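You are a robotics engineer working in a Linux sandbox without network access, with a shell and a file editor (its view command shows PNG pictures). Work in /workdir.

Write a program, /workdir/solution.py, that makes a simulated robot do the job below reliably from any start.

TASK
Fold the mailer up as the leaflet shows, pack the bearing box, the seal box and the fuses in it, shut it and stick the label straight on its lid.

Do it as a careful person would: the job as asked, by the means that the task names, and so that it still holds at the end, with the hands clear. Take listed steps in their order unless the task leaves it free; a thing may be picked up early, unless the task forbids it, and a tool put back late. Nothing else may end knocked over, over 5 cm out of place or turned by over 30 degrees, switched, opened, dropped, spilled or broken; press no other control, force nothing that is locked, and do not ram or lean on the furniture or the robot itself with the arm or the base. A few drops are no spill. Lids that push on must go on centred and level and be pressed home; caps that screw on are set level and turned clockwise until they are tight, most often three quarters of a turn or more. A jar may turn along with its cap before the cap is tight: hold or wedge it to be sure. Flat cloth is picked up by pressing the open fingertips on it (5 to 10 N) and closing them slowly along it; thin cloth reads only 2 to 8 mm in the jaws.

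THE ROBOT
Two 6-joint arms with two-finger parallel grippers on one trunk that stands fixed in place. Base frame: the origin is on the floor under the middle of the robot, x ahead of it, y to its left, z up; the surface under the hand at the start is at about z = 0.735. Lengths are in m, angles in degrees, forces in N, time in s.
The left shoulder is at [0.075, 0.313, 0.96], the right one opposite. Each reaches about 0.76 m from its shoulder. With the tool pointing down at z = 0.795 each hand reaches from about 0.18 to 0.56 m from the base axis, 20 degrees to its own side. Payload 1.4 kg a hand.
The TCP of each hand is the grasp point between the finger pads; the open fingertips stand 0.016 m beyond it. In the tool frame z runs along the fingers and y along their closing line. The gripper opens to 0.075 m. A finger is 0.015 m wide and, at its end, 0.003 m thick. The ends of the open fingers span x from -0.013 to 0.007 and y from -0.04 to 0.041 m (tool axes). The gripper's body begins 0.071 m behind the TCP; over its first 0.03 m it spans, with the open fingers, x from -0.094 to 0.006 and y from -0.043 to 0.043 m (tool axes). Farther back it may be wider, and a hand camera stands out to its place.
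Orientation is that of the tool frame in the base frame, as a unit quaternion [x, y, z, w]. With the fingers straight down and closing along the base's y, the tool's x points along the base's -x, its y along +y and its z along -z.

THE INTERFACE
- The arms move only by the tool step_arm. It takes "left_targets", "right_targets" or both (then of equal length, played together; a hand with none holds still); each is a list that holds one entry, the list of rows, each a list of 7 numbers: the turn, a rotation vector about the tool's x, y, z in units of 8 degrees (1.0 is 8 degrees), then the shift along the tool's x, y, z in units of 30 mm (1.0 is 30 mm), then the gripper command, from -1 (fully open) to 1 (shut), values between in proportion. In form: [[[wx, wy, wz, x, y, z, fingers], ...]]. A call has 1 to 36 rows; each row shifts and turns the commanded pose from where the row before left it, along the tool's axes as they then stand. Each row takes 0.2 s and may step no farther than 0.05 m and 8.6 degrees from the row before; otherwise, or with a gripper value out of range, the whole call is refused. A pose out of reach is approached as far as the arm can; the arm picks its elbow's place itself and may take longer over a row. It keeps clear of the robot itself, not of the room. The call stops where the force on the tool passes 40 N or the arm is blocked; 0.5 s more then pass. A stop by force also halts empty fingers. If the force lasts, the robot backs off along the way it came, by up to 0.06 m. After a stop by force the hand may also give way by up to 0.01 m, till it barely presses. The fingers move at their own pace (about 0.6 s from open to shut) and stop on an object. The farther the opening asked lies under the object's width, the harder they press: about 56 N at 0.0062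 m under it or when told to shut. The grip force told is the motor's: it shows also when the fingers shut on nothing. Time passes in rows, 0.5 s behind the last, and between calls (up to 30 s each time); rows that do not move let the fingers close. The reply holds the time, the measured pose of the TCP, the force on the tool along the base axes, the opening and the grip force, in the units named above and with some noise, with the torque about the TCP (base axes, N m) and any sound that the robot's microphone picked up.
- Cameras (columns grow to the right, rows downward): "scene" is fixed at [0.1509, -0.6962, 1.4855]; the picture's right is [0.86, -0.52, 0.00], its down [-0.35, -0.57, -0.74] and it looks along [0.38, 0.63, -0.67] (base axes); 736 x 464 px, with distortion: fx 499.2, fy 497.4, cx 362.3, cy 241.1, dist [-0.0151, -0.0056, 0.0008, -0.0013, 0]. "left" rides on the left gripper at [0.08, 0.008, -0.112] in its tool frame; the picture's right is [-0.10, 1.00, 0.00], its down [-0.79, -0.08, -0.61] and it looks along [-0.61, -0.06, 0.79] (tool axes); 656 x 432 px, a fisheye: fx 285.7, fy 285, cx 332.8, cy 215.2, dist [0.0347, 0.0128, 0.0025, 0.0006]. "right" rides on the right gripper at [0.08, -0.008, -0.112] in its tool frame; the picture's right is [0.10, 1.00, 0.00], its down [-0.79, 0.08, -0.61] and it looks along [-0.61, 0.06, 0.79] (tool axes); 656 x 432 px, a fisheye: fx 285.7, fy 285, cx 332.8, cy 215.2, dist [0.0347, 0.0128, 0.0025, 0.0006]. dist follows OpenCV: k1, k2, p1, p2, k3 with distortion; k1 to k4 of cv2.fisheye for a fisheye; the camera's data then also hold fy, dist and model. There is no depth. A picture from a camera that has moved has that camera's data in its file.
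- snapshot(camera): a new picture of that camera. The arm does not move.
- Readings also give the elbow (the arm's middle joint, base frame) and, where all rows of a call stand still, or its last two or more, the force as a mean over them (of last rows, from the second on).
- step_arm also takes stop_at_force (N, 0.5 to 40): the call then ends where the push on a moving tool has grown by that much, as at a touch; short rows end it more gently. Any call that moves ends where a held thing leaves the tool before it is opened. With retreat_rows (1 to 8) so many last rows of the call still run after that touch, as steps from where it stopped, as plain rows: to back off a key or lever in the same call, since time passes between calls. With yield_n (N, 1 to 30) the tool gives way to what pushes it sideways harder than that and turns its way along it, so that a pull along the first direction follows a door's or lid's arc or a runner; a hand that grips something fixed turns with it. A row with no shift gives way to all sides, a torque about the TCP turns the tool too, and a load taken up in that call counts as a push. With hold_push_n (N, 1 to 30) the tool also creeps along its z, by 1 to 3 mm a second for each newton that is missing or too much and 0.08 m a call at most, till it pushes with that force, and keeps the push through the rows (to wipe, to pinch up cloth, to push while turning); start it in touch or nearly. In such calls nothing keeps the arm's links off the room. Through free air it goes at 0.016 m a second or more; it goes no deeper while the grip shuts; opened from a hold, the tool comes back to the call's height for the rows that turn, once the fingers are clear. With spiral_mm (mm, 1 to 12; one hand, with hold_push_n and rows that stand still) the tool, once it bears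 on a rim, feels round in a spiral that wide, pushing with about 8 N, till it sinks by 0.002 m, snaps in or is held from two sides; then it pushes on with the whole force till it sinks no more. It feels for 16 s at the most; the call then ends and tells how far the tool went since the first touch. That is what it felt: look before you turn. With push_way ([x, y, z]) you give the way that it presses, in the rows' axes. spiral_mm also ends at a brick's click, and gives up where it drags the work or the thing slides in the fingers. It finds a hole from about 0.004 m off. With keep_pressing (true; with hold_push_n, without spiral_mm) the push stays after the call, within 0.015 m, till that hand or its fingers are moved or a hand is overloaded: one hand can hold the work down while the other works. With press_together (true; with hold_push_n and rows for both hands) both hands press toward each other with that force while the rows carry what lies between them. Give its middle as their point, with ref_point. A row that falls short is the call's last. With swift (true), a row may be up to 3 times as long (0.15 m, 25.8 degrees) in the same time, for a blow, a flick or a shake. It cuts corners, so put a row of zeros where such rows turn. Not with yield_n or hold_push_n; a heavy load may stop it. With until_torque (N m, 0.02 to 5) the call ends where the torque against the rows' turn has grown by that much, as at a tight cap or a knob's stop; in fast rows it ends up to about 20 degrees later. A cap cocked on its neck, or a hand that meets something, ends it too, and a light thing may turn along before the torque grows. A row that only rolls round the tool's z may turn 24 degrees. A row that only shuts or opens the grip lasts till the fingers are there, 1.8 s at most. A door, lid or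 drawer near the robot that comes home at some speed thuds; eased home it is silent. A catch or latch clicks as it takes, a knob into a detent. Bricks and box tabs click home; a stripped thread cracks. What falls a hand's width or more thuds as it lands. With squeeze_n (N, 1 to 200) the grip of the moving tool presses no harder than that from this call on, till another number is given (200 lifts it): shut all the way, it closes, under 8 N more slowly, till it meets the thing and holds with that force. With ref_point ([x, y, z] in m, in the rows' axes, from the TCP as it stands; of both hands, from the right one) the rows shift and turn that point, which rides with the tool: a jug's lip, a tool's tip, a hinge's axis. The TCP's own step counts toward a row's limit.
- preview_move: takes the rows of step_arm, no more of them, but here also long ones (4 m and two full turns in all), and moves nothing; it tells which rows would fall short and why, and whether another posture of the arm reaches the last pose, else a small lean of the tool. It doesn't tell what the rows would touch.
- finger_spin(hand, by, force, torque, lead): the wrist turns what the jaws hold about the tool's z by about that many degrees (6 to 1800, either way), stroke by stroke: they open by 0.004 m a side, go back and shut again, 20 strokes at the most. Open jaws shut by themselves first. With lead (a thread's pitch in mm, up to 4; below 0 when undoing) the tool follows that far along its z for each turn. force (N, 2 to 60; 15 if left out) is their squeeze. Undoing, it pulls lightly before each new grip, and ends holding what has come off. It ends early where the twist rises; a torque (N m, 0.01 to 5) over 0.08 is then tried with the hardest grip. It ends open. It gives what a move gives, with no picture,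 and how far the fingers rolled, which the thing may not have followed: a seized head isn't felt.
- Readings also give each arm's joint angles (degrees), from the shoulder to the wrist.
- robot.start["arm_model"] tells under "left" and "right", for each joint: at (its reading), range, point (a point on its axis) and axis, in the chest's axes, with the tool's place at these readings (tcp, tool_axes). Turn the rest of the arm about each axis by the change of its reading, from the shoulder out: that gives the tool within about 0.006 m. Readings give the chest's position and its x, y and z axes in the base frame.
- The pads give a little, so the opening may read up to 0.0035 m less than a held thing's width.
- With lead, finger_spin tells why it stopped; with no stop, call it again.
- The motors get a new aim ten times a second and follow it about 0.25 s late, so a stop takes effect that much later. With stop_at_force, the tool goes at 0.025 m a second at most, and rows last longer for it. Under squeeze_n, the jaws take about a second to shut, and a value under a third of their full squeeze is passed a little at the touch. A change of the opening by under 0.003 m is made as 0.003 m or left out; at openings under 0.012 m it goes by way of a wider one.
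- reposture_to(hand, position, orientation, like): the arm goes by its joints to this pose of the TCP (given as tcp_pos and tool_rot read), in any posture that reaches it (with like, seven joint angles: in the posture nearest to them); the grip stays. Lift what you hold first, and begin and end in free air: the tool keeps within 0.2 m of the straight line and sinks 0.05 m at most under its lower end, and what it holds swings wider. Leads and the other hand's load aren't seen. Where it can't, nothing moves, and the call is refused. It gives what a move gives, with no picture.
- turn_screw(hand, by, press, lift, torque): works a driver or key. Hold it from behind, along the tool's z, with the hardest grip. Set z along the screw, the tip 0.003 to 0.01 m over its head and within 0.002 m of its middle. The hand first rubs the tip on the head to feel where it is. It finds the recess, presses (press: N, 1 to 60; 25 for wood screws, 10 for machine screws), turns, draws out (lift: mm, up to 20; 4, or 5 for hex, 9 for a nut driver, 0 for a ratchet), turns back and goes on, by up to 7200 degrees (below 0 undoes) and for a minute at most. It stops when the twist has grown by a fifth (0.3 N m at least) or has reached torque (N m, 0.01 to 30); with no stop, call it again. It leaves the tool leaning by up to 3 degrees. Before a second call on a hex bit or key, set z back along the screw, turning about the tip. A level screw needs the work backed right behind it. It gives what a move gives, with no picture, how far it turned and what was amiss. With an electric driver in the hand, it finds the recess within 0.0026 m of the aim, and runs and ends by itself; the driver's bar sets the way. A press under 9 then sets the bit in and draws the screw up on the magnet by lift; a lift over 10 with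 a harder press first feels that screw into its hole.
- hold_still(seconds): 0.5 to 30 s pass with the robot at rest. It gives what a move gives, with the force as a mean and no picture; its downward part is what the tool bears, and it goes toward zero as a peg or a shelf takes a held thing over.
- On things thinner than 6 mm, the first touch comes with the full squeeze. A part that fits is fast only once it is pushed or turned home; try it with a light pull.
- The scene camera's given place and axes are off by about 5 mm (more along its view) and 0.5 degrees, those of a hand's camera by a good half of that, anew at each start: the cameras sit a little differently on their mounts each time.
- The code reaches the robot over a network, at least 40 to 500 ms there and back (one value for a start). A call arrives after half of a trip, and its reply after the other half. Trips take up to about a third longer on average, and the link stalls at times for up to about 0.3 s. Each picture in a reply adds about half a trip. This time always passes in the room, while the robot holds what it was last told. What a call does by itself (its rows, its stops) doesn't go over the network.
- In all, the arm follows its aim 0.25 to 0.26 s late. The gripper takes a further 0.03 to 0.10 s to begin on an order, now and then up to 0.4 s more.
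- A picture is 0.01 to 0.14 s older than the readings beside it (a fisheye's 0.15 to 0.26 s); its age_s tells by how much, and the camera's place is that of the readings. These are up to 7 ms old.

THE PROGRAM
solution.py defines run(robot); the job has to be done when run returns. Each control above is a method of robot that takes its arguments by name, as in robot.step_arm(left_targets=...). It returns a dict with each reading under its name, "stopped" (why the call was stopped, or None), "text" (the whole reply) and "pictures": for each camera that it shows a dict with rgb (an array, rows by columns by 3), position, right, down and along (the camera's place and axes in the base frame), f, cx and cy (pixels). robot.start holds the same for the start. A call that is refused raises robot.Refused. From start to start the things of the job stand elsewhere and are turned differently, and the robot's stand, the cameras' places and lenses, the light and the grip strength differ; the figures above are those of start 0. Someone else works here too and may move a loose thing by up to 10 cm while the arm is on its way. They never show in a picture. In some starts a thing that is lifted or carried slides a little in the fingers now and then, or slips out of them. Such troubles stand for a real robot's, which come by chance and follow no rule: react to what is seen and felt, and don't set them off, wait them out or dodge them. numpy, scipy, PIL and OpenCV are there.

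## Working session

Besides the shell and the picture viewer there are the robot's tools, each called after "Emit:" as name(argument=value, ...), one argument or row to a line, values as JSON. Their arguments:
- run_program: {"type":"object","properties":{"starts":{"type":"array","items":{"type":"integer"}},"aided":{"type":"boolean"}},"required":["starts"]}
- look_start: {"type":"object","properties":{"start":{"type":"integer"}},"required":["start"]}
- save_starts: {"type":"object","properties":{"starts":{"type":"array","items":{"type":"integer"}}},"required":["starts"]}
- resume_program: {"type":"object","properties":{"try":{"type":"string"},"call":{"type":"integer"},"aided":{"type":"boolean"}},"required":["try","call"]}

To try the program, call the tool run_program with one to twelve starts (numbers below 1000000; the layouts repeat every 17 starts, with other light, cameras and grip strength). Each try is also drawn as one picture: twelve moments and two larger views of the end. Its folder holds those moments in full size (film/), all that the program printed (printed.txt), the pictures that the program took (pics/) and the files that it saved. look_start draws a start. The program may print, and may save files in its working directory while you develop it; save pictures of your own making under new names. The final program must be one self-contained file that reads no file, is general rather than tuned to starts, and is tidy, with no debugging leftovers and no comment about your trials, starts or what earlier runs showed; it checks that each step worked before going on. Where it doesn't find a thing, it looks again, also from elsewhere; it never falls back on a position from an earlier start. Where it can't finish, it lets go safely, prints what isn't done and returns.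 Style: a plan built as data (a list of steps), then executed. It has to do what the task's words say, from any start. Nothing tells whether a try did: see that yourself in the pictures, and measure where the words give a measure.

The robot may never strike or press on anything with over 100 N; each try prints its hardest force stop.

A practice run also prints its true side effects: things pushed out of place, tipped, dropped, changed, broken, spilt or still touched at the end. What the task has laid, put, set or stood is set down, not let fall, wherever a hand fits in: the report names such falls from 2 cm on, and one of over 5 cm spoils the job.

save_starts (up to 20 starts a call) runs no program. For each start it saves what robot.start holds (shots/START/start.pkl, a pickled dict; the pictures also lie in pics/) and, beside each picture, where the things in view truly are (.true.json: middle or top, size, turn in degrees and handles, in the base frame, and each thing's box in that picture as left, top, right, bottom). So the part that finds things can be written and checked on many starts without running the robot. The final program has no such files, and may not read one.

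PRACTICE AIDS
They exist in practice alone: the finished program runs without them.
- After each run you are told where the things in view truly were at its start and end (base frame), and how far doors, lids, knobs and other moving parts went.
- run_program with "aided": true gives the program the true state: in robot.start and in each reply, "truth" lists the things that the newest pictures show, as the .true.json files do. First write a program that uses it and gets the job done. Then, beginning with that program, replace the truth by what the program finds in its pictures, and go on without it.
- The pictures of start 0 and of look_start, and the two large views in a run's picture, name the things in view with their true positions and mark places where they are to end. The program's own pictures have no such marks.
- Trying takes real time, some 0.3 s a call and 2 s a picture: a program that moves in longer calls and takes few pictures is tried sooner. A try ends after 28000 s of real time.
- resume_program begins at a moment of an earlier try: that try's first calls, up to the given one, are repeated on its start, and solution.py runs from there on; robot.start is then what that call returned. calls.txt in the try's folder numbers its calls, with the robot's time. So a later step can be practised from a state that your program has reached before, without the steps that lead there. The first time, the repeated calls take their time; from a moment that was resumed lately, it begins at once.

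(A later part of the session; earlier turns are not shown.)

Emit:
run_program(
  starts=[2,5,7,10,15],
  aided=true,
)

```text
start 2: the program ran to its end; ended at 275 s after 164 calls; force stops 0; side effects: none; picture: runs/078_start2/film.png
truly, at the start (base frame, m): mailer middle [0.222, -0.179, 0.736], turned -77.0 degrees; bearing box middle [0.447, 0.289, 0.753], turned 157.0 degrees; mailer inside top [0.226, -0.178, 0.738], turned -77.0 degrees; seal box middle [0.398, 0.219, 0.758], turned 146.0 degrees; fuses middle [0.349, 0.148, 0.755], turned 156.0 degrees; label middle [0.309, -0.473, 0.81], turned -59.0 degrees; spares board middle [0.398, 0.219, 0.739], turned 153.0 degrees; mailer left lid wing middle [0.365, -0.04, 0.736], turned to 0.0 degrees (shut 90.0, open 0.0); mailer left back ear middle [0.278, -0.048, 0.736], turned to 0.0 degrees (shut 90.0, open 0.0); mailer left inner wall middle [0.18, 0.003, 0.736], turned to 0.0 degrees (shut 90.0, open 0.0); mailer right back ear middle [0.33, -0.272, 0.736], turned to 0.0 degrees (shut 90.0, open 0.0); mailer left wall top middle [0.187, -0.028, 0.736], turned to 0.0 degrees (shut 90.0, open 0.0); mailer back wall middle [0.306, -0.16, 0.736], turned to -0.0 degrees (shut 90.0, open 0.0); mailer right outer wall middle [0.25, -0.298, 0.736], turned to -0.0 degrees (shut 90.0, open 0.0); mailer right lid wing middle [0.411, -0.241, 0.736], turned to 0.0 degrees (shut 90.0, open 0.0); mailer right wall top middle [0.257, -0.33, 0.736], turned to 0.0 degrees (shut 90.0, open 0.0)
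truly, at the end (base frame, m): mailer middle [0.222, -0.179, 0.736], turned -77.0 degrees; bearing box middle [0.447, 0.289, 0.753], turned 157.0 degrees; mailer inside top [0.226, -0.178, 0.738], turned -77.0 degrees; seal box middle [0.398, 0.219, 0.758], turned 146.0 degrees; fuses middle [0.349, 0.148, 0.755], turned 156.0 degrees; label middle [0.309, -0.473, 0.81], turned -59.0 degrees; label feeder middle [0.345, -0.451, 0.772], turned -59.0 degrees; spares board middle [0.398, 0.219, 0.739], turned 153.0 degrees; mailer right inner wall middle [0.264, -0.361, 0.736], turned to 0.0 degrees (shut 90.0, open 0.0); mailer right wall top middle [0.257, -0.33, 0.736], turned to 0.0 degrees (shut 90.0, open 0.0); mailer right back ear middle [0.33, -0.272, 0.736], turned to 0.0 degrees (shut 90.0, open 0.0); mailer right outer wall middle [0.25, -0.298, 0.736], turned to -0.0 degrees (shut 90.0, open 0.0); mailer right lid wing middle [0.411, -0.241, 0.736], turned to 0.0 degrees (shut 90.0, open 0.0); mailer right front ear middle [0.166, -0.31, 0.736], turned to -0.0 degrees (shut 90.0, open 0.0); mailer back wall middle [0.306, -0.16, 0.736], turned to -0.0 degrees (shut 90.0, open 0.0); mailer lid middle [0.387, -0.141, 0.736], turned to -0.0 degrees (shut 90.0, open 0.0)
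truly, parts that move: mailer left lid wing turns from 90 (shut) to 0 (open) degrees: 0 at the start, 0 to 0 on the way, 0 at the end; mailer left back ear turns from 90 (shut) to 0 (open) degrees: 0 at the start, 0 to 0 on the way, 0 at the end; mailer left inner wall turns from 90 (shut) to 0 (open) degrees: 0 at the start, 0 to 0 on the way, 0 at the end; mailer right back ear turns from 90 (shut) to 0 (open) degrees: 0 at the start, 0 to 0 on the way, 0 at the end; mailer left wall top turns from 90 (shut) to 0 (open) degrees: 0 at the start, 0 to 0 on the way, 0 at the end; mailer back wall turns from 90 (shut) to 0 (open) degrees: -0 at the start, -0 to -0 on the way, -0 at the end; mailer right outer wall turns from 90 (shut) to 0 (open) degrees: -0 at the start, -0 to -0 on the way, -0 at the end; mailer right lid wing turns from 90 (shut) to 0 (open) degrees: 0 at the start, 0 to 0 on the way, 0 at the end
reached 0 cpu 15

start 5: the program ran to its end; ended at 198 s after 94 calls; force stops 0; side effects: none; picture: runs/078_start5/film.png
truly, at the start (base frame, m): mailer middle [0.444, -0.109, 0.736], turned -116.0 degrees; bearing box middle [0.471, 0.217, 0.753], turned -2.0 degrees; mailer inside top [0.448, -0.111, 0.738], turned -116.0 degrees; seal box middle [0.491, 0.3, 0.758], turned -13.0 degrees; fuses middle [0.512, 0.383, 0.755], turned -3.0 degrees; label middle [0.482, -0.345, 0.81], turned -122.0 degrees; mailer right inner wall middle [0.362, -0.277, 0.736], turned to 0.0 degrees (shut 90.0, open 0.0); mailer right wall top middle [0.376, -0.248, 0.736], turned to 0.0 degrees (shut 90.0, open 0.0); label feeder middle [0.518, -0.368, 0.772], turned -122.0 degrees; mailer right outer wall middle [0.39, -0.219, 0.736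], turned to -0.0 degrees (shut 90.0, open 0.0); spares board middle [0.491, 0.3, 0.739], turned -6.0 degrees; mailer right front ear middle [0.318, -0.175, 0.736], turned to -0.0 degrees (shut 90.0, open 0.0); mailer right back ear middle [0.469, -0.249, 0.736], turned to 0.0 degrees (shut 90.0, open 0.0); mailer right lid wing middle [0.552, -0.276, 0.736], turned to 0.0 degrees (shut 90.0, open 0.0)
truly, at the end (base frame, m): mailer middle [0.42, -0.068, 0.737], turned -110.0 degrees; bearing box middle [0.471, 0.217, 0.753], turned -2.0 degrees; mailer inside top [0.424, -0.069, 0.738], turned -110.0 degrees; seal box middle [0.491, 0.3, 0.758], turned -13.0 degrees; fuses middle [0.512, 0.383, 0.755], turned -3.0 degrees; label middle [0.482, -0.345, 0.81], turned -122.0 degrees; mailer right inner wall middle [0.355, -0.243, 0.737], turned to -0.0 degrees (shut 90.0, open 0.0); label feeder middle [0.518, -0.368, 0.772], turned -122.0 degrees; mailer right wall top middle [0.366, -0.213, 0.737], turned to -0.0 degrees (shut 90.0, open 0.0); mailer left front ear middle [0.382, 0.069, 0.737], turned to 0.1 degrees (shut 90.0, open 0.0); spares board middle [0.491, 0.3, 0.739], turned -6.0 degrees; mailer left inner wall middle [0.485, 0.107, 0.737], turned to -0.0 degrees (shut 90.0, open 0.0); mailer right outer wall middle [0.378, -0.182, 0.737], turned to 0.1 degrees (shut 90.0, open 0.0); mailer right back ear middle [0.459, -0.205, 0.737], turned to 0.0 degrees (shut 90.0, open 0.0); mailer left wall top middle [0.474, 0.078, 0.737], turned to -0.0 degrees (shut 90.0, open 0.0); mailer left outer wall middle [0.463, 0.047, 0.737], turned to 0.0 degrees (shut 90.0, open 0.0)
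truly, parts that move: mailer right inner wall turns from 90 (shut) to 0 (open) degrees: 0 at the start, 0 to 0 on the way, -0 at the end; mailer right wall top turns from 90 (shut) to 0 (open) degrees: 0 at the start, 0 to 0 on the way, -0 at the end; mailer right outer wall turns from 90 (shut) to 0 (open) degrees: -0 at the start, -0 to 0.1 on the way, 0.1 at the end; mailer right front ear turns from 90 (shut) to 0 (open) degrees: -0 at the start, -0.1 to 0.2 on the way, 0.2 at the end; mailer right back ear turns from 90 (shut) to 0 (open) degrees: 0 at the start, 0 to 0 on the way, 0 at the end; mailer right lid wing turns from 90 (shut) to 0 (open) degrees: 0 at the start, 0 to 0 on the way, 0 at the end; mailer left front ear turns from 90 (shut) to 0 (open) degrees: -0 at the start, -0 to 0.1 on the way, 0.1 at the end; mailer left inner wall turns from 90 (shut) to 0 (open) degrees: 0 at the start, 0 to 0 on the way, -0 at the end
reached 0 cpu 44

start 7: the program ran to its end; ended at 1717 s after 652 calls; force stops 1, the hardest at 40 N; side effects: none; picture: runs/078_start7/film.png
truly, at the start (base frame, m): mailer middle [0.343, 0.021, 0.736], turned -64.0 degrees; bearing box middle [0.547, 0.353, 0.753], turned 85.0 degrees; mailer inside top [0.347, 0.023, 0.738], turned -64.0 degrees; seal box middle [0.465, 0.378, 0.758], turned 74.0 degrees; fuses middle [0.383, 0.402, 0.755], turned 84.0 degrees; label middle [0.422, -0.311, 0.81], turned -98.0 degrees; mailer front wall middle [0.266, -0.016, 0.736], turned to 0.0 degrees (shut 90.0, open 0.0); mailer left front ear middle [0.217, 0.087, 0.736], turned to -0.0 degrees (shut 90.0, open 0.0); mailer right front ear middle [0.318, -0.119, 0.736], turned to -0.0 degrees (shut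 90.0, open 0.0); mailer left outer wall middle [0.289, 0.131, 0.736], turned to -0.0 degrees (shut 90.0, open 0.0); mailer right outer wall middle [0.397, -0.088, 0.736], turned to -0.0 degrees (shut 90.0, open 0.0); mailer back wall middle [0.42, 0.059, 0.736], turned to -0.0 degrees (shut 90.0, open 0.0); mailer left wall top middle [0.275, 0.16, 0.736], turned to 0.0 degrees (shut 90.0, open 0.0); mailer right wall top middle [0.411, -0.118, 0.736], turned to 0.0 degrees (shut 90.0, open 0.0); mailer left back ear middle [0.368, 0.162, 0.736], turned to 0.0 degrees (shut 90.0, open 0.0); mailer right back ear middle [0.469, -0.044, 0.736], turned to 0.0 degrees (shut 90.0, open 0.0)
truly, at the end (base frame, m): label middle [0.386, -0.318, 0.811], turned -98.0 degrees; label feeder middle [0.465, -0.316, 0.772], turned -98.0 degrees; mailer left wall top middle [0.386, 0.054, 0.795], turned to 84.0 degrees (shut 90.0, open 0.0); mailer right wall top middle [0.418, -0.123, 0.795], turned to 87.7 degrees (shut 90.0, open 0.0); mailer left outer wall middle [0.385, 0.057, 0.766], turned to 89.5 degrees (shut 90.0, open 0.0); mailer left inner wall middle [0.386, 0.05, 0.767], turned to 95.3 degrees (shut 90.0, open 0.0); mailer right outer wall middle [0.418, -0.127, 0.766], turned to 89.5 degrees (shut 90.0, open 0.0); mailer right inner wall middle [0.417, -0.12, 0.766], turned to 91.6 degrees (shut 90.0, open 0.0); mailer right lid wing middle [0.416, -0.113, 0.771], turned to 95.3 degrees (shut 90.0, open 0.0); spares board middle [0.466, 0.378, 0.739], turned 81.0 degrees; mailer lid middle [0.402, -0.035, 0.792], turned to 91.5 degrees (shut 90.0, open 0.0); mailer front wall middle [0.346, -0.045, 0.765], turned to 89.4 degrees (shut 90.0, open 0.0); mailer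 tuck flap middle [0.349, -0.044, 0.764], turned to 88.1 degrees (shut 90.0, open 0.0)
truly, parts that move: mailer front wall turns from 90 (shut) to 0 (open) degrees: 0 at the start, 0 to 159.6 on the way, 89.4 at the end; mailer left front ear turns from 90 (shut) to 0 (open) degrees: -0 at the start, -74 to 157.1 on the way, 89.5 at the end; mailer right front ear turns from 90 (shut) to 0 (open) degrees: -0 at the start, -74 to 155.8 on the way, 89.5 at the end; mailer left outer wall turns from 90 (shut) to 0 (open) degrees: -0 at the start, -0 to 90.4 on the way, 89.5 at the end; mailer right outer wall turns from 90 (shut) to 0 (open) degrees: -0 at the start, -0 to 90.4 on the way, 89.5 at the end; mailer back wall turns from 90 (shut) to 0 (open) degrees: -0 at the start, -0 to 91.6 on the way, 90.9 at the end; mailer left wall top turns from 90 (shut) to 0 (open) degrees: 0 at the start, 0 to 98.3 on the way, 84 at the end; mailer right wall top turns from 90 (shut) to 0 (open) degrees: 0 at the start, 0 to 98.9 on the way, 87.7 at the end
reached 19 cpu 76

start 10: the program ran to its end; ended at 1882 s after 732 calls; force stops 2, the hardest at 40 N; side effects: none; picture: runs/078_start10/film.png
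truly, at the start (base frame, m): mailer middle [0.454, 0.063, 0.736], turned -85.0 degrees; bearing box middle [0.583, 0.346, 0.753], turned -51.0 degrees; mailer inside top [0.458, 0.063, 0.738], turned -85.0 degrees; seal box middle [0.659, 0.385, 0.758], turned -62.0 degrees; fuses middle [0.735, 0.425, 0.755], turned -52.0 degrees; label middle [0.533, -0.298, 0.81], turned -113.0 degrees; mailer right front ear middle [0.38, -0.059, 0.736], turned to -0.0 degrees (shut 90.0, open 0.0); mailer front wall middle [0.369, 0.055, 0.736], turned to 0.0 degrees (shut 90.0, open 0.0); mailer right outer wall middle [0.465, -0.059, 0.736], turned to -0.0 degrees (shut 90.0, open 0.0); mailer right wall top middle [0.468, -0.092, 0.736], turned to 0.0 degrees (shut 90.0, open 0.0); mailer right inner wall middle [0.471, -0.123, 0.736], turned to 0.0 degrees (shut 90.0, open 0.0); mailer right back ear middle [0.548, -0.044, 0.736], turned to 0.0 degrees (shut 90.0, open 0.0); mailer left front ear middle [0.36, 0.169, 0.736], turned to -0.0 degrees (shut 90.0, open 0.0); mailer back wall middle [0.539, 0.07, 0.736], turned to -0.0 degrees (shut 90.0, open 0.0); mailer left outer wall middle [0.443, 0.185, 0.736], turned to -0.0 degrees (shut 90.0, open 0.0); mailer right lid wing middle [0.633, -0.025, 0.736], turned to 0.0 degrees (shut 90.0, open 0.0)
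truly, at the end (base frame, m): mailer middle [0.397, -0.042, 0.736], turned -97.0 degrees; bearing box middle [0.583, 0.346, 0.753], turned -51.0 degrees; mailer inside top [0.401, -0.043, 0.738], turned -97.0 degrees; seal box middle [0.659, 0.385, 0.758], turned -62.0 degrees; fuses middle [0.735, 0.425, 0.755], turned -52.0 degrees; label middle [0.533, -0.298, 0.81], turned -113.0 degrees; mailer right inner wall middle [0.374, -0.227, 0.748], turned to 0.3 degrees (shut 90.0, open 0.0); mailer left wall top middle [0.413, 0.087, 0.785], turned to 26.0 degrees (shut 90.0, open 0.0); mailer left inner wall middle [0.41, 0.062, 0.798], turned to 82.1 degrees (shut 90.0, open 0.0); mailer right wall top middle [0.378, -0.195, 0.744], turned to 0.5 degrees (shut 90.0, open 0.0); mailer left outer wall middle [0.411, 0.069, 0.759], turned to 51.0 degrees (shut 90.0, open 0.0); mailer left front ear middle [0.376, 0.053, 0.764], turned to 86.1 degrees (shut 90.0, open 0.0); mailer right outer wall middle [0.381, -0.163, 0.74], turned to 6.8 degrees (shut 90.0, open 0.0); mailer right back ear middle [0.441, -0.143, 0.773], turned to 78.2 degrees (shut 90.0, open 0.0); mailer right lid wing middle [0.523, -0.162, 0.812], turned to 0.1 degrees (shut 90.0, open 0.0); mailer right front ear middle [0.353, -0.132, 0.764], turned to 79.8 degrees (shut 90.0, open 0.0)
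truly, parts that move: mailer right front ear turns from 90 (shut) to 0 (open) degrees: -0 at the start, -75.2 to 156.6 on the way, 79.8 at the end; mailer front wall turns from 90 (shut) to 0 (open) degrees: 0 at the start, -0.1 to 160.1 on the way, 89.3 at the end; mailer right outer wall turns from 90 (shut) to 0 (open) degrees: -0 at the start, -0.1 to 38.7 on the way, 6.8 at the end; mailer right wall top turns from 90 (shut) to 0 (open) degrees: 0 at the start, 0 to 1.8 on the way, 0.5 at the end; mailer right inner wall turns from 90 (shut) to 0 (open) degrees: 0 at the start, 0 to 0.8 on the way, 0.3 at the end; mailer right back ear turns from 90 (shut) to 0 (open) degrees: 0 at the start, 0 to 158.5 on the way, 78.2 at the end; mailer left front ear turns from 90 (shut) to 0 (open) degrees: -0 at the start, -75.2 to 157.3 on the way, 86.1 at the end; mailer back wall turns from 90 (shut) to 0 (open) degrees: -0 at the start, -0 to 92.4 on the way, 49 at the end
reached 9 cpu 142

start 15: the program ran to its end; ended at 1059 s after 475 calls; force stops 0; side effects: none; picture: runs/078_start15/film.png
truly, at the start (base frame, m): mailer middle [0.33, -0.163, 0.736], turned 21.0 degrees; bearing box middle [0.374, 0.251, 0.753], turned -47.0 degrees; mailer inside top [0.328, -0.16, 0.738], turned 21.0 degrees; seal box middle [0.448, 0.296, 0.758], turned -58.0 degrees; fuses middle [0.521, 0.34, 0.755], turned -48.0 degrees; label middle [0.351, -0.415, 0.81], turned -105.0 degrees; mailer tuck flap middle [0.238, 0.069, 0.736], turned to -0.0 degrees (shut 90.0, open 0.0); mailer lid middle [0.268, -0.006, 0.736], turned to -0.0 degrees (shut 90.0, open 0.0); mailer back wall middle [0.298, -0.084, 0.736], turned to -0.0 degrees (shut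 90.0, open 0.0); mailer right lid wing middle [0.363, 0.033, 0.736], turned to 0.0 degrees (shut 90.0, open 0.0); mailer left outer wall middle [0.216, -0.208, 0.736], turned to -0.0 degrees (shut 90.0, open 0.0); mailer left back ear middle [0.192, -0.127, 0.736], turned to 0.0 degrees (shut 90.0, open 0.0); mailer front wall middle [0.361, -0.243, 0.736], turned to 0.0 degrees (shut 90.0, open 0.0); mailer left lid wing middle [0.171, -0.043, 0.736], turned to 0.0 degrees (shut 90.0, open 0.0); mailer left wall top middle [0.186, -0.22, 0.736], turned to -0.0 degrees (shut 90.0, open 0.0); mailer right outer wall middle [0.444, -0.118, 0.736], turned to -0.0 degrees (shut 90.0, open 0.0)
truly, at the end (base frame, m): mailer middle [0.424, -0.035, 0.736], turned -91.0 degrees; bearing box middle [0.426, 0.005, 0.747], turned -2.0 degrees; mailer inside top [0.428, -0.035, 0.738], turned -91.0 degrees; seal box middle [0.444, -0.06, 0.752], turned -2.0 degrees; fuses middle [0.404, -0.065, 0.749], turned -89.0 degrees; label middle [0.351, -0.415, 0.81], turned -105.0 degrees; label feeder middle [0.392, -0.426, 0.772], turned -105.0 degrees; spares board middle [0.448, 0.296, 0.739], turned -51.0 degrees; mailer right lid wing middle [0.48, -0.139, 0.85], turned to 0.2 degrees (shut 90.0, open 0.0); mailer left lid wing middle [0.483, 0.068, 0.85], turned to 0.4 degrees (shut 90.0, open 0.0); mailer left wall top middle [0.425, 0.056, 0.795], turned to 81.5 degrees (shut 90.0, open 0.0); mailer right wall top middle [0.423, -0.125, 0.795], turned to 82.3 degrees (shut 90.0, open 0.0); mailer right outer wall middle [0.423, -0.128, 0.766], turned to 89.6 degrees (shut 90.0, open 0.0); mailer left outer wall middle [0.425, 0.059, 0.766], turned to 89.6 degrees (shut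 90.0, open 0.0); mailer left inner wall middle [0.425, 0.052, 0.767], turned to 97.7 degrees (shut 90.0, open 0.0); mailer right inner wall middle [0.423, -0.121, 0.767], turned to 96.9 degrees (shut 90.0, open 0.0)
truly, parts that move: mailer tuck flap turns from 90 (shut) to 0 (open) degrees: -0 at the start, -0 to 0.3 on the way, 0.2 at the end; mailer lid turns from 90 (shut) to 0 (open) degrees: -0 at the start, -1.4 to -0 on the way, -0.4 at the end; mailer back wall turns from 90 (shut) to 0 (open) degrees: -0 at the start, -0.1 to 90.8 on the way, 89.6 at the end; mailer right lid wing turns from 90 (shut) to 0 (open) degrees: 0 at the start, 0 to 0.3 on the way, 0.2 at the end; mailer left outer wall turns from 90 (shut) to 0 (open) degrees: -0 at the start, -0 to 90.4 on the way, 89.6 at the end; mailer left back ear turns from 90 (shut) to 0 (open) degrees: 0 at the start, 0 to 170.9 on the way, 89.5 at the end; mailer front wall turns from 90 (shut) to 0 (open) degrees: 0 at the start, 0 to 155.1 on the way, 89.9 at the end; mailer left lid wing turns from 90 (shut) to 0 (open) degrees: 0 at the start, -2.3 to 3.6 on the way, 0.4 at the end
reached 14 cpu 51
```

```bash
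cd /workdir; ./lga 078
```

```text
== 078_start10
# survey[63] M-5,-1,-0 dz-1,-1 edge 333 bb:0,-3,0,-1 sb:4,1,0,-0 f:0,-4,0,-0 l:5,-2,0,0 #0 fw=26 >>[208] left OOR(row 1: the arm would meet the other arm; 0.009 m and 2.0 degr >>[209] left OOR(row 1: the arm would meet the other arm; 0.015 m and 2.0 degr #1 fw=95 lfe=-41 rfe=-41 #2 rbe=16 #3 rbe=83 #4 bw=41 lbe=88 #5 lfe=81 #6 rfe=81 #7 row=15 #8 low=15 gl[391] row=1(16) insp[428] liw=66(78) gl[434] row=1(9) >>[437] STOP r3 (left): the held thing left the tool >>[446] STOP r17 (left): 40 N insp[465] lwt=28(35) gl[467] bw=49(41) liw=80(73) lwt=28(35) insp[474] lwt=28(35) lbe=88(80) gl[476] l=-10(-1) gl[480] row=1(9) liw=80(71) lwt=28(35) >>[483] STOP r3 (left): the held thing left the tool insp[509] lwt=27(35) gl[511] liw=81(73) lwt=27(35) lbe=88(80) insp[518] lwt=27(35) gl[520] l=-12(-4) gl[524] M0,3,0 t2 row=1(9) liw=81(71) lwt=27(35) >>[527] STOP r3 (left): the held thing left the tool >>[534] STOP r9 (left): the held thing left the tool >>[535] stopped (left): the held thing left the tool insp[557] lwt=27(35) gl[559] l=-13(-6) gl[563] row=1(10) liw=80(71) lwt=27(35) >>[566] STOP r3 (left): the held thing left the tool >>[573] STOP r9 (left): the held thing left the tool >>[578] STOP r1 (left): the held thing left the tool insp[598] liw=81(73) lwt=27(35) gl[600] liw=81(73) lwt=
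== 078_start15
# survey[63] M1,-7,-0 dz0,-0 edge 173 bb:5,-3,0,-0 sb:4,-3,0,-0 f:-4,-4,0,0 l:3,-1,0,1 #0 fw=17 #1 fw=91 lfe=-28 rfe=-28 #2 rbe=18 #3 rbe=84 #4 bw=42 lbe=90 insp[260] M-4,-1,0 #5 lfe=81 insp[274] M-4,0,0 #6 rfe=81 insp[284] M-4,-1,1 #7 row=15 #8 low=16 >>[321] !CLICKS #9 low=90 >>[356] !CLICKS insp[364] rfe=90(81) #10 row=90 saw[367] bb:-4,-4,0,0 saw[369] bb:-3,-3,0,0 #11 bb@2,40,11,89 t0 saw[388] sb:-3,-4,0,0 saw[390] sb:-1,-3,0,0 #12 sb@21,-25,16,88 t0 saw[409] f:-5,-3,0,-0 saw[411] f:-4,-2,0,0 insp[424] M-4,-1,1 saw[427] f:6,-1,0,4 #13 f@-19,-30,13,0 t0 gl[433] !the mailer has moved insp[439] M-4,-1,0 gl[445] !the mailer has moved insp[451] M-4,-1,0 gl[457] !the mailer has moved insp[463] M-4,-1,0 gl[469] !the mailer has moved # STOPPED it did not work in 4 tries 
== 078_start2
# STOPPED the pictures do not agree on where the blank lies 
== 078_start5
# survey[63] M-2,1,0 dz0,-2 edge 278 sb:3,0,0,-1 f:0,-3,0,-0 !the left hand finds no way to its aim !the left hand finds no way to its aim !the left hand finds no way to its aim !the left hand finds no way to its aim !the left hand finds no way to its aim !the left hand finds no way to its aim # STOPPED it did not work in 6 tries 
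== 078_start7
# survey[63] M-12,4,0 dz0,-0 edge 238 l:3,-1,0,1 #0 fw=23 #1 fw=95 lfe=-41 rfe=-41 #2 rbe=18 #3 rbe=83 #4 bw=42 lbe=91 #5 lfe=82 #6 rfe=81 #7 row=16 #8 low=16 gl[356] row=4(17) >>[367] !CLICKS insp[375] lfe=90(80) liw=96(103) #9 low=90 >>[402] !CLICKS #10 row=90 insp[420] riw=92(99) saw[423] bb:-3,-1,0,-1 insp[438] riw=92(99) #11 bb@-3,42,11,-90 t0 gl[451] riw=92(99) insp[459] riw=92(99) #12 sb@20,-23,16,0 t0 saw[467] FAIL !the fuses has moved insp[471] riw=92(99) saw[474] f:0,3,0,-1 saw[477] f:0,3,0,-1 gl[484] riw=92(99) insp[492] riw=92(99) saw[495] f:-9,-1,0,1 #13 f@-21,-31,13,-1 t0 insp[517] riw=92(99) #14 rlw=96 gl[519] riw=92(99) gl[523] riw=92(99) insp[539] riw=92(99) #15 llw=94 gl[555] riw=92(99) insp[566] rwt=88(81) riw=92(99) #16 tf=53 gl[568] rwt=88(81) insp[576] rwt=88(81) riw=92(99) insp[600] rwt=88(81) riw=92(99) #17 l=92 gl[602] rwt=88(81) riw=92(99) insp[608] rwt=88(80) riw=92(99) #18 l=92 gl[610] rwt=88(80) riw=92(99) gl[612] rwt=88(80) riw=92(99) insp[621] rwt=88(80) riw=92(99) saw[623] l:5,1,0,0 >>[625] STOP r7 (right): 40 N insp[631] rwt=88(80) riw=92(99) saw[633] FAIL !the label has moved insp[638] rwt=88(80) riw=92(99) saw[640] FAIL !the label has moved insp[645] rwt=88(80) riw=92(99) saw[647] FAIL !the label has moved insp[652] rwt=88(80) riw=92(99) # STOPP
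```

```bash
cd /workdir && sed -n 1,300p src/i_card.py
```

```text
# ---------------------------------------------------------------- handling card

def side_wall(side, outer=90, top=81, inner=99):
    """The folds of a side wall that is rolled over its ears; it holds up the back wall only once it is locked."""
    folds = {"front ear": 90, "back ear": 90, "outer wall": outer, "wall top": top, "inner wall": inner}
    return {"back wall": max(outer, 48), **{f"{side} {name}": angle for name, angle in folds.items()}}


OPEN_BOX = Mailer(np.eye(4)).folded({"front wall": 90, **side_wall("left"), **side_wall("right")})


class Grip(namedtuple("Grip", "hand panel pose")):
    """Where a hand holds a panel."""

    def on(self, mailer):
        return Aim(mailer.panels[self.panel] @ self.pose, 0)


def grip_on(hand, panel, point, **lean):
    """The grip that has this place, mirrored to the hand's side, and this lean in the open box."""
    return Grip(hand, panel, inverse(OPEN_BOX.panels[panel]) @ pose(tool(hand, **lean), np.multiply(point, [1, SIDE[hand], 1])))


class Hinge:
    """Places round a crease, told by the angle of its panel, the radius and the distance behind the panel."""

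    def __init__(self, bench, crease, along):
        point, self.axis = crease_line(crease)
        self.bench, self.crease, self.point = bench, crease, point + along * np.abs(self.axis)
        self.outward = np.array([*PANELS[crease].outward, 0.0])

    def frame(self, angle):
        """Its x runs outward along the panel and its z the way that the panel folds."""
        R = rot(self.axis * np.radians(angle)) @ axes(UP, self.outward)
        return self.bench.mailer.panels[PANELS[self.crease].parent] @ pose(R, self.point)

    def aim(self, R, angle, radius, behind, opening=0, push=0, inward=0, pad=0):
        frame = self.frame(angle)
        return aim_in(frame, frame[:3, :3].T @ self.bench.mailer.frame[:3, :3] @ R, [radius, 0, -behind],
                      opening, [-inward, 0, push], pad)


def arc(begin, end, step=5.8):
    return np.linspace(begin, end, 2 + int(abs(end - begin) / step))[1:]


def tip_drop(R):
    """How far the lowest corner of a fingertip lies under its middle."""
    return max(-6 * R[2, 0], 9 * R[2, 0])


def hold_down(bench, hand, point, force, **lean):
    R = tool(hand, **lean)
    spot = bench.aim(R, point + tip_drop(R) * UP)
    bench.go(hand, spot.moved(20 * UP))
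    bench.lead(hand, spot, spot.moved(-2 * UP), spot.moved(-3 * UP), spot.pushing(-force * UP), pace=4)


def lift_off(bench, hand, by=40):
    aim = bench.hands.aims[hand].pushing(NO_FORCE)
    bench.lead(hand, aim, aim.moved(by * UP), pace=10)


def braced(bench, hand, way, pace=4, share=0.5):
    """Leads one hand while the other, which holds the mailer down, leans against its push."""
    holder = bench.hands.aims[OTHER[hand]]
    bench.hands.move(pace, **{hand: way, OTHER[hand]: [holder.pushing([*-share * aim.force[:2], holder.force[2]]) for aim in way]})


def close_on_card(bench, hand, *way):
    bench.lead(hand, *way, *[way[-1].opened(0)] * 3, squeeze=200)
    if not 1.2 < bench.hands.opening(hand) < 12:
        raise Trouble(f"the {hand} hand has missed the card")


def take_hold(bench, grip, opening=40, folds=None):
    """Grips a panel; the folds named are those that the jaws will straighten."""
    arrive(bench, grip.hand, grip.on(bench.mailer.folded(folds or {})).opened(opening).drawn_back(40).moved(12 * UP))
    bench.expect(folds or {})
    close_on_card(bench, grip.hand, grip.on(bench.mailer).opened(opening))


def bear_down(bench, hand, force):
    bench.lead(hand, bench.hands.aims[hand].pushing(-force * UP))


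def let_go(bench, hand, opening=26):
    aim = bench.hands.aims[hand].pushing(NO_FORCE)
    bench.lead(hand, aim, *[aim.opened(opening)] * 2, aim.opened(opening).drawn_back(35).moved(15 * UP))


def hold_front_wall(bench, hand, force):
    take_hold(bench, grip_on(hand, "front wall", [-56.5, 51, 39], yaw=90, out=45), 30)
    bear_down(bench, hand, force)


# ---------------------------------------------------------------- placing the mailer

PLACES = [pose(rot_z(turn), [x, y, TABLE])
          for x in range(300, 481, 10) for y in range(-245, 116, 15) for turn in (-45, -30, -20, -10, 0, 10, 20, 30, 45)]
PRESS_SPOTS = [(panel.replace("side", side), (u, sign * v, CARD / 2)) for side, sign in SIDE.items() for panel, u, v in (
    ("base", 0, 60), ("side outer wall", 0, 125), ("side inner wall", 0, 185), ("back wall", 85, 70),
    ("side back ear", 85, 115), ("front wall", -85, 70), ("side front ear", -85, 115), ("lid", 170, 60))]


class Rehearsal(Bench):
    """Stands in for the bench and its hands, and only notes where an action leads the hands round the mailer."""

    def __init__(self, bench, action):
        self.mailer, self.label_lean, self.hands = bench.mailer, bench.label_lean, self
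        self.aims, self.noted = {}, {hand: [] for hand in HANDS}
        self.fixed, self.locked, self.attempt, self.clicks = set(), set(), 0, 0
        action(self)

    def move(self, pace=None, squeeze=None, **ways):
        for hand, way in ways.items():
            self.aims[hand] = way[-1]
            self.noted[hand] += [aim._replace(pose=inverse(self.mailer.frame) @ aim.pose) for aim in way]

    def go(self, hand, aim):
        self.lead(hand, aim)

    def state(self, hand):
        return self.aims[hand]

    def opening(self, hand):
        return 3 * CARD

    def wait(self, seconds):
        pass

    def glance(self, *cameras):
        pass

    def swept_balls(self):
        balls = np.vstack([hand_balls(aim.pose, aim.opening) for aims in self.noted.values() for aim in aims])
        return balls[np.unique(balls // 12, axis=0, return_index=True)[1]]

    def key_aims(self):
        """A few aims of each hand that differ most."""
        marks = [[0, 0, 0], [-44, 0, -250], CAMERA_PLACE]
        return [(hand, aims[i]) for hand, aims in self.noted.items() if aims
                for i in spread_out([np.append(carry(aim.pose, marks), 10 * aim.force) for aim in aims], 10)]


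def rim_balls(mailer):
    """Points along the edges of the mailer, in its own frame."""
    solids = mailer.placed(np.eye(4)).solids().values()
    return np.pad(np.vstack([carry(T, prism_edges(tuple(corners), CARD)[0][::4]) for T, corners, _ in solids]), ((0, 0), (0, 1)))


def better_place(bench, action, wanted):
    """A place for the mailer where the hands have more room and reach for this action, or None if it stands well."""
    rehearsal, obstacles = Rehearsal(bench, action), Obstacles(bench.solids(*PANELS, "table"))
    keys, hands = rehearsal.key_aims(), rehearsal.swept_balls()
    balls = np.vstack([rim_balls(bench.mailer), hands])
    on_the_table = np.vstack([[-60, 0, 0], hands[hands[:, 2] < 12, :3]])

    def remoteness(frame):
        return np.linalg.norm([1.5 * (frame[0, 3] - wanted[0]), frame[1, 3] - wanted[1], 4 * heading(frame)])

    def cost(frame, bound=np.inf):
        gaps = np.append(obstacles.gaps(carry_balls(frame, balls)), np.inf)
        brink, leeway = carry(frame, on_the_table)[:, 0].min() - bench.table_edge, np.inf

        def total():
            lack = (18 - np.array([*gaps, brink, 1.8 * leeway])).clip(0)
            return remoteness(frame) + 0.8 * lack @ lack

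        for i, (hand, aim) in enumerate(keys):
            if total() >= bound:
                keys.insert(0, keys.pop(max(i - 1, 0)))
                break
            arm, (q, miss) = bench.hands.arms[hand], bench.posture(hand, frame @ aim.pose)
            pushing = q + bench.hands.levers(hand, q, aim) @ aim.force / JOINT_STIFFNESS
            gaps = np.minimum(gaps, [*obstacles.gaps(arm_balls(arm, q, aim.opening)), body_gap(arm, pushing, aim.opening)])
            leeway = min(leeway, arm.leeway(q) - miss)
        return total()

    best, bound = None, 0.8 * cost(bench.mailer.frame) - 35
    for frame in sorted(PLACES, key=remoteness):
        if remoteness(frame) < bound and (value := cost(frame, bound)) < bound:
            best, bound = frame, value
    return best


def free_way(bench, goal):
    """The frames through which the mailer slides to a place without brushing anything."""
    begin, rim, obstacles = bench.mailer.frame, rim_balls(bench.mailer), Obstacles(bench.solids(*PANELS, "table"))

    def way(turned, x, y):
        via = pose(between(begin, goal, turned)[:3, :3], between(begin, goal, 0.5)[:3, 3] + [x, y, 0])
        return [between(a, b, t) for a, b in ((begin, via), (via, goal)) for t in (0.25, 0.5, 0.75, 1)]

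    def gaps(frame):
        return np.append(obstacles.gaps(carry_balls(frame, rim)), frame[0, 3] - bench.table_edge - 30)

    def rating(detour):
        return sum(np.minimum(gaps(frame) - enough, 0).sum() for frame in way(*detour)) - 0.1 * np.hypot(*detour[1:]) - 4 * abs(detour[0] - 0.5)

    enough = np.minimum(gaps(begin), gaps(goal)).clip(None, 12)
    return way(*max(product((0, 0.5, 1), range(-75, 76, 25), range(-75, 76, 25)), key=rating))


def touch_at(hand, frame, spot, force=NO_FORCE):
    R = tool(hand, out=22, back=5)
    return Aim(pose(R, carry(frame, spot) + tip_drop(R) * UP), 0, force)


def press_spot(bench, hand, frames):
    """The spot of the blank or of the shut lid on which a hand can press best, with the mailer at each of these frames."""
    obstacles, panels = Obstacles(bench.solids(*PANELS, "table")), bench.mailer.placed(np.eye(4)).panels

    def rating(spot, frame):
        aim, handy = touch_at(hand, frame, spot), [375, frame[1, 3] + SIDE[hand] * 135, TABLE]
        return min(bench.ease(hand, aim, obstacles), aim.point[0] - bench.table_edge - 10, 20) - 0.1 * np.linalg.norm(aim.point - handy)

    spots = [(panel, carry(panels[panel], spot) + CARD / 2 * UP) for panel, spot in PRESS_SPOTS]
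    flat = [spot for panel, spot in spots if (panel == "lid" if bench.mailer.folds["lid"] > 60 else spot[2] < 8)]
    return max(flat, key=lambda spot: min(rating(spot, frame) for frame in frames))


def feel_table(bench):
    """The pictures do not tell how long the fingers are, so each hand touches the blank."""
    touches = []
    for hand, arm in bench.hands.arms.items():
        aim = touch_at(hand, bench.mailer.frame, press_spot(bench, hand, [bench.mailer.frame]))
        bench.go(hand, aim.moved(25 * UP))
        bench.lead(hand, aim, *[aim.moved(-4 * UP).pushing(-5 * UP)] * 2)
        touches.append((arm, bench.hands.link_angles(hand), aim.point[2]))
        lift_off(bench, hand)
    adjust_errors(bench, touches)


def slide_mailer(bench, goal):
    """Presses on the blank or the shut lid with both hands and slides it to a place, or part of the way round to it."""
    begin, hands = bench.mailer.frame, bench.hands
    goal = pose(between(begin, goal, 45 / max(apart(begin, goal)[1], 45))[:3, :3], goal[:3, 3])
    spots = {hand: press_spot(bench, hand, [begin, *free_way(bench, goal)[3::4]]) for hand in HANDS}

    def way(hand, frames):
        at, points = partial(touch_at, hand, spot=spots[hand]), [carry(frame, spots[hand]) for frame in frames]
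        drags = [3 * step / (np.linalg.norm(step) + 0.2) - 6 * UP for step in np.diff(points, axis=0)]
        return [at(frames[0]), at(frames[0], force=-6 * UP), *(at(frame, force=drag) for frame, drag in zip(frames, [drags[0], *drags]))]

    for hand, spot in spots.items():
        arrive(bench, hand, touch_at(hand, bench.mailer.frame, spot).moved(25 * UP))
    frames = [bench.mailer.frame, *free_way(bench, goal)]
    hands.move(5, **{hand: way(hand, frames) for hand in HANDS})
    for _ in range(2):
        hands.move(5, **{hand: [aim.pushing([*hands.state(hand).force[:2].clip(-6, 6), -6])] * 2 for hand, aim in hands.aims.items()})
    bench.mailer = bench.mailer.placed(goal)
    hands.move(5, **{hand: [aim.pushing(-6 * UP), aim.pushing(NO_FORCE), aim.pushing(NO_FORCE).moved(30 * UP)]
                     for hand, aim in hands.aims.items()})


def pull_mailer(bench, goal):
    """Takes the mailer by its front wall and slides it to a place."""
    grips = [grip_on(hand, "front wall", [-56.5, 40, 39], yaw=90, out=35) for hand in HANDS]
    obstacles = Obstacles(bench.solids(*PANELS))
    grip = max(grips, key=lambda grip: min(bench.ease(grip.hand, grip.on(bench.mailer.placed(frame)), obstacles)
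                                           for frame in (bench.mailer.frame, goal)))
    take_hold(bench, grip, 30)
    bench.lead(grip.hand, *[grip.on(bench.mailer.placed(frame)) for frame in (*free_way(bench, goal), goal)], pace=8)
    bench.mailer = bench.mailer.placed(goal)
    let_go(bench, grip.hand)


def make_room(bench, action, wanted):
    for _ in range(0 if 20 < bench.mailer.folds["lid"] < 80 else 4):
        goal = better_place(bench, action, wanted)
        if goal is None or np.less(apart(goal, bench.mailer.frame), (8, 4)).all():
            return
        (pull_mailer if bench.mailer.folds["front wall"] > 60 > bench.mailer.folds["lid"] else slide_mailer)(bench, goal)
        inspect(bench)


# ---------------------------------------------------------------- folding

def pinch_up(bench, hand, crease, along, width, lean, press, squeeze):
    """Lifts a panel off the table: one fingertip stands in its crease, the other clamps its edge, and the hand tips over."""
    hinge, upright = Hinge(bench, crease, along), tool(hand, **lean)
    pad, wide = -np.sign(upright[:, 1] @ hinge.outward), min(width + 15, 72)
    span = width * cosd(bench.mailer.folds[crease])

    def at(angle, gap, opening, force, inward=2, up=0, share=1):
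        R, slant = rot(hinge.axis * np.radians(angle - 3.5)) @ upright, min(angle / 3, 18)
        aim = bench.aim(R, hinge.point - inward * hinge.outward + (CARD / 2 + tip_drop(R) + up) * UP, gap,
                        force * (hinge.outward * sind(slant) - UP * cosd(slant)), pad)
        return aim._replace(opening=opening, pad=share * pad * gap / opening)

    def clamped(angle, share):
        return at(angle, span + 2, span - 11, share * press)

    hold_down(bench, OTHER[hand], [32, -SIDE[hand] * 86, CARD], 13, out=38)
    arrive(bench, hand, at(0, wide, wide, 0, 8, 35))
    bench.lead(hand, *[at(0, wide, wide, 0, 8, up) for up in (6, 3, 0, -3)], at(0, wide, wide, 10, 8, share=0.5), pace=6)
    bench.lead(hand, *[at(0, span + 8, span - 5, 10, 8, share=0.5)] * 3, pace=10, squeeze=4)
```

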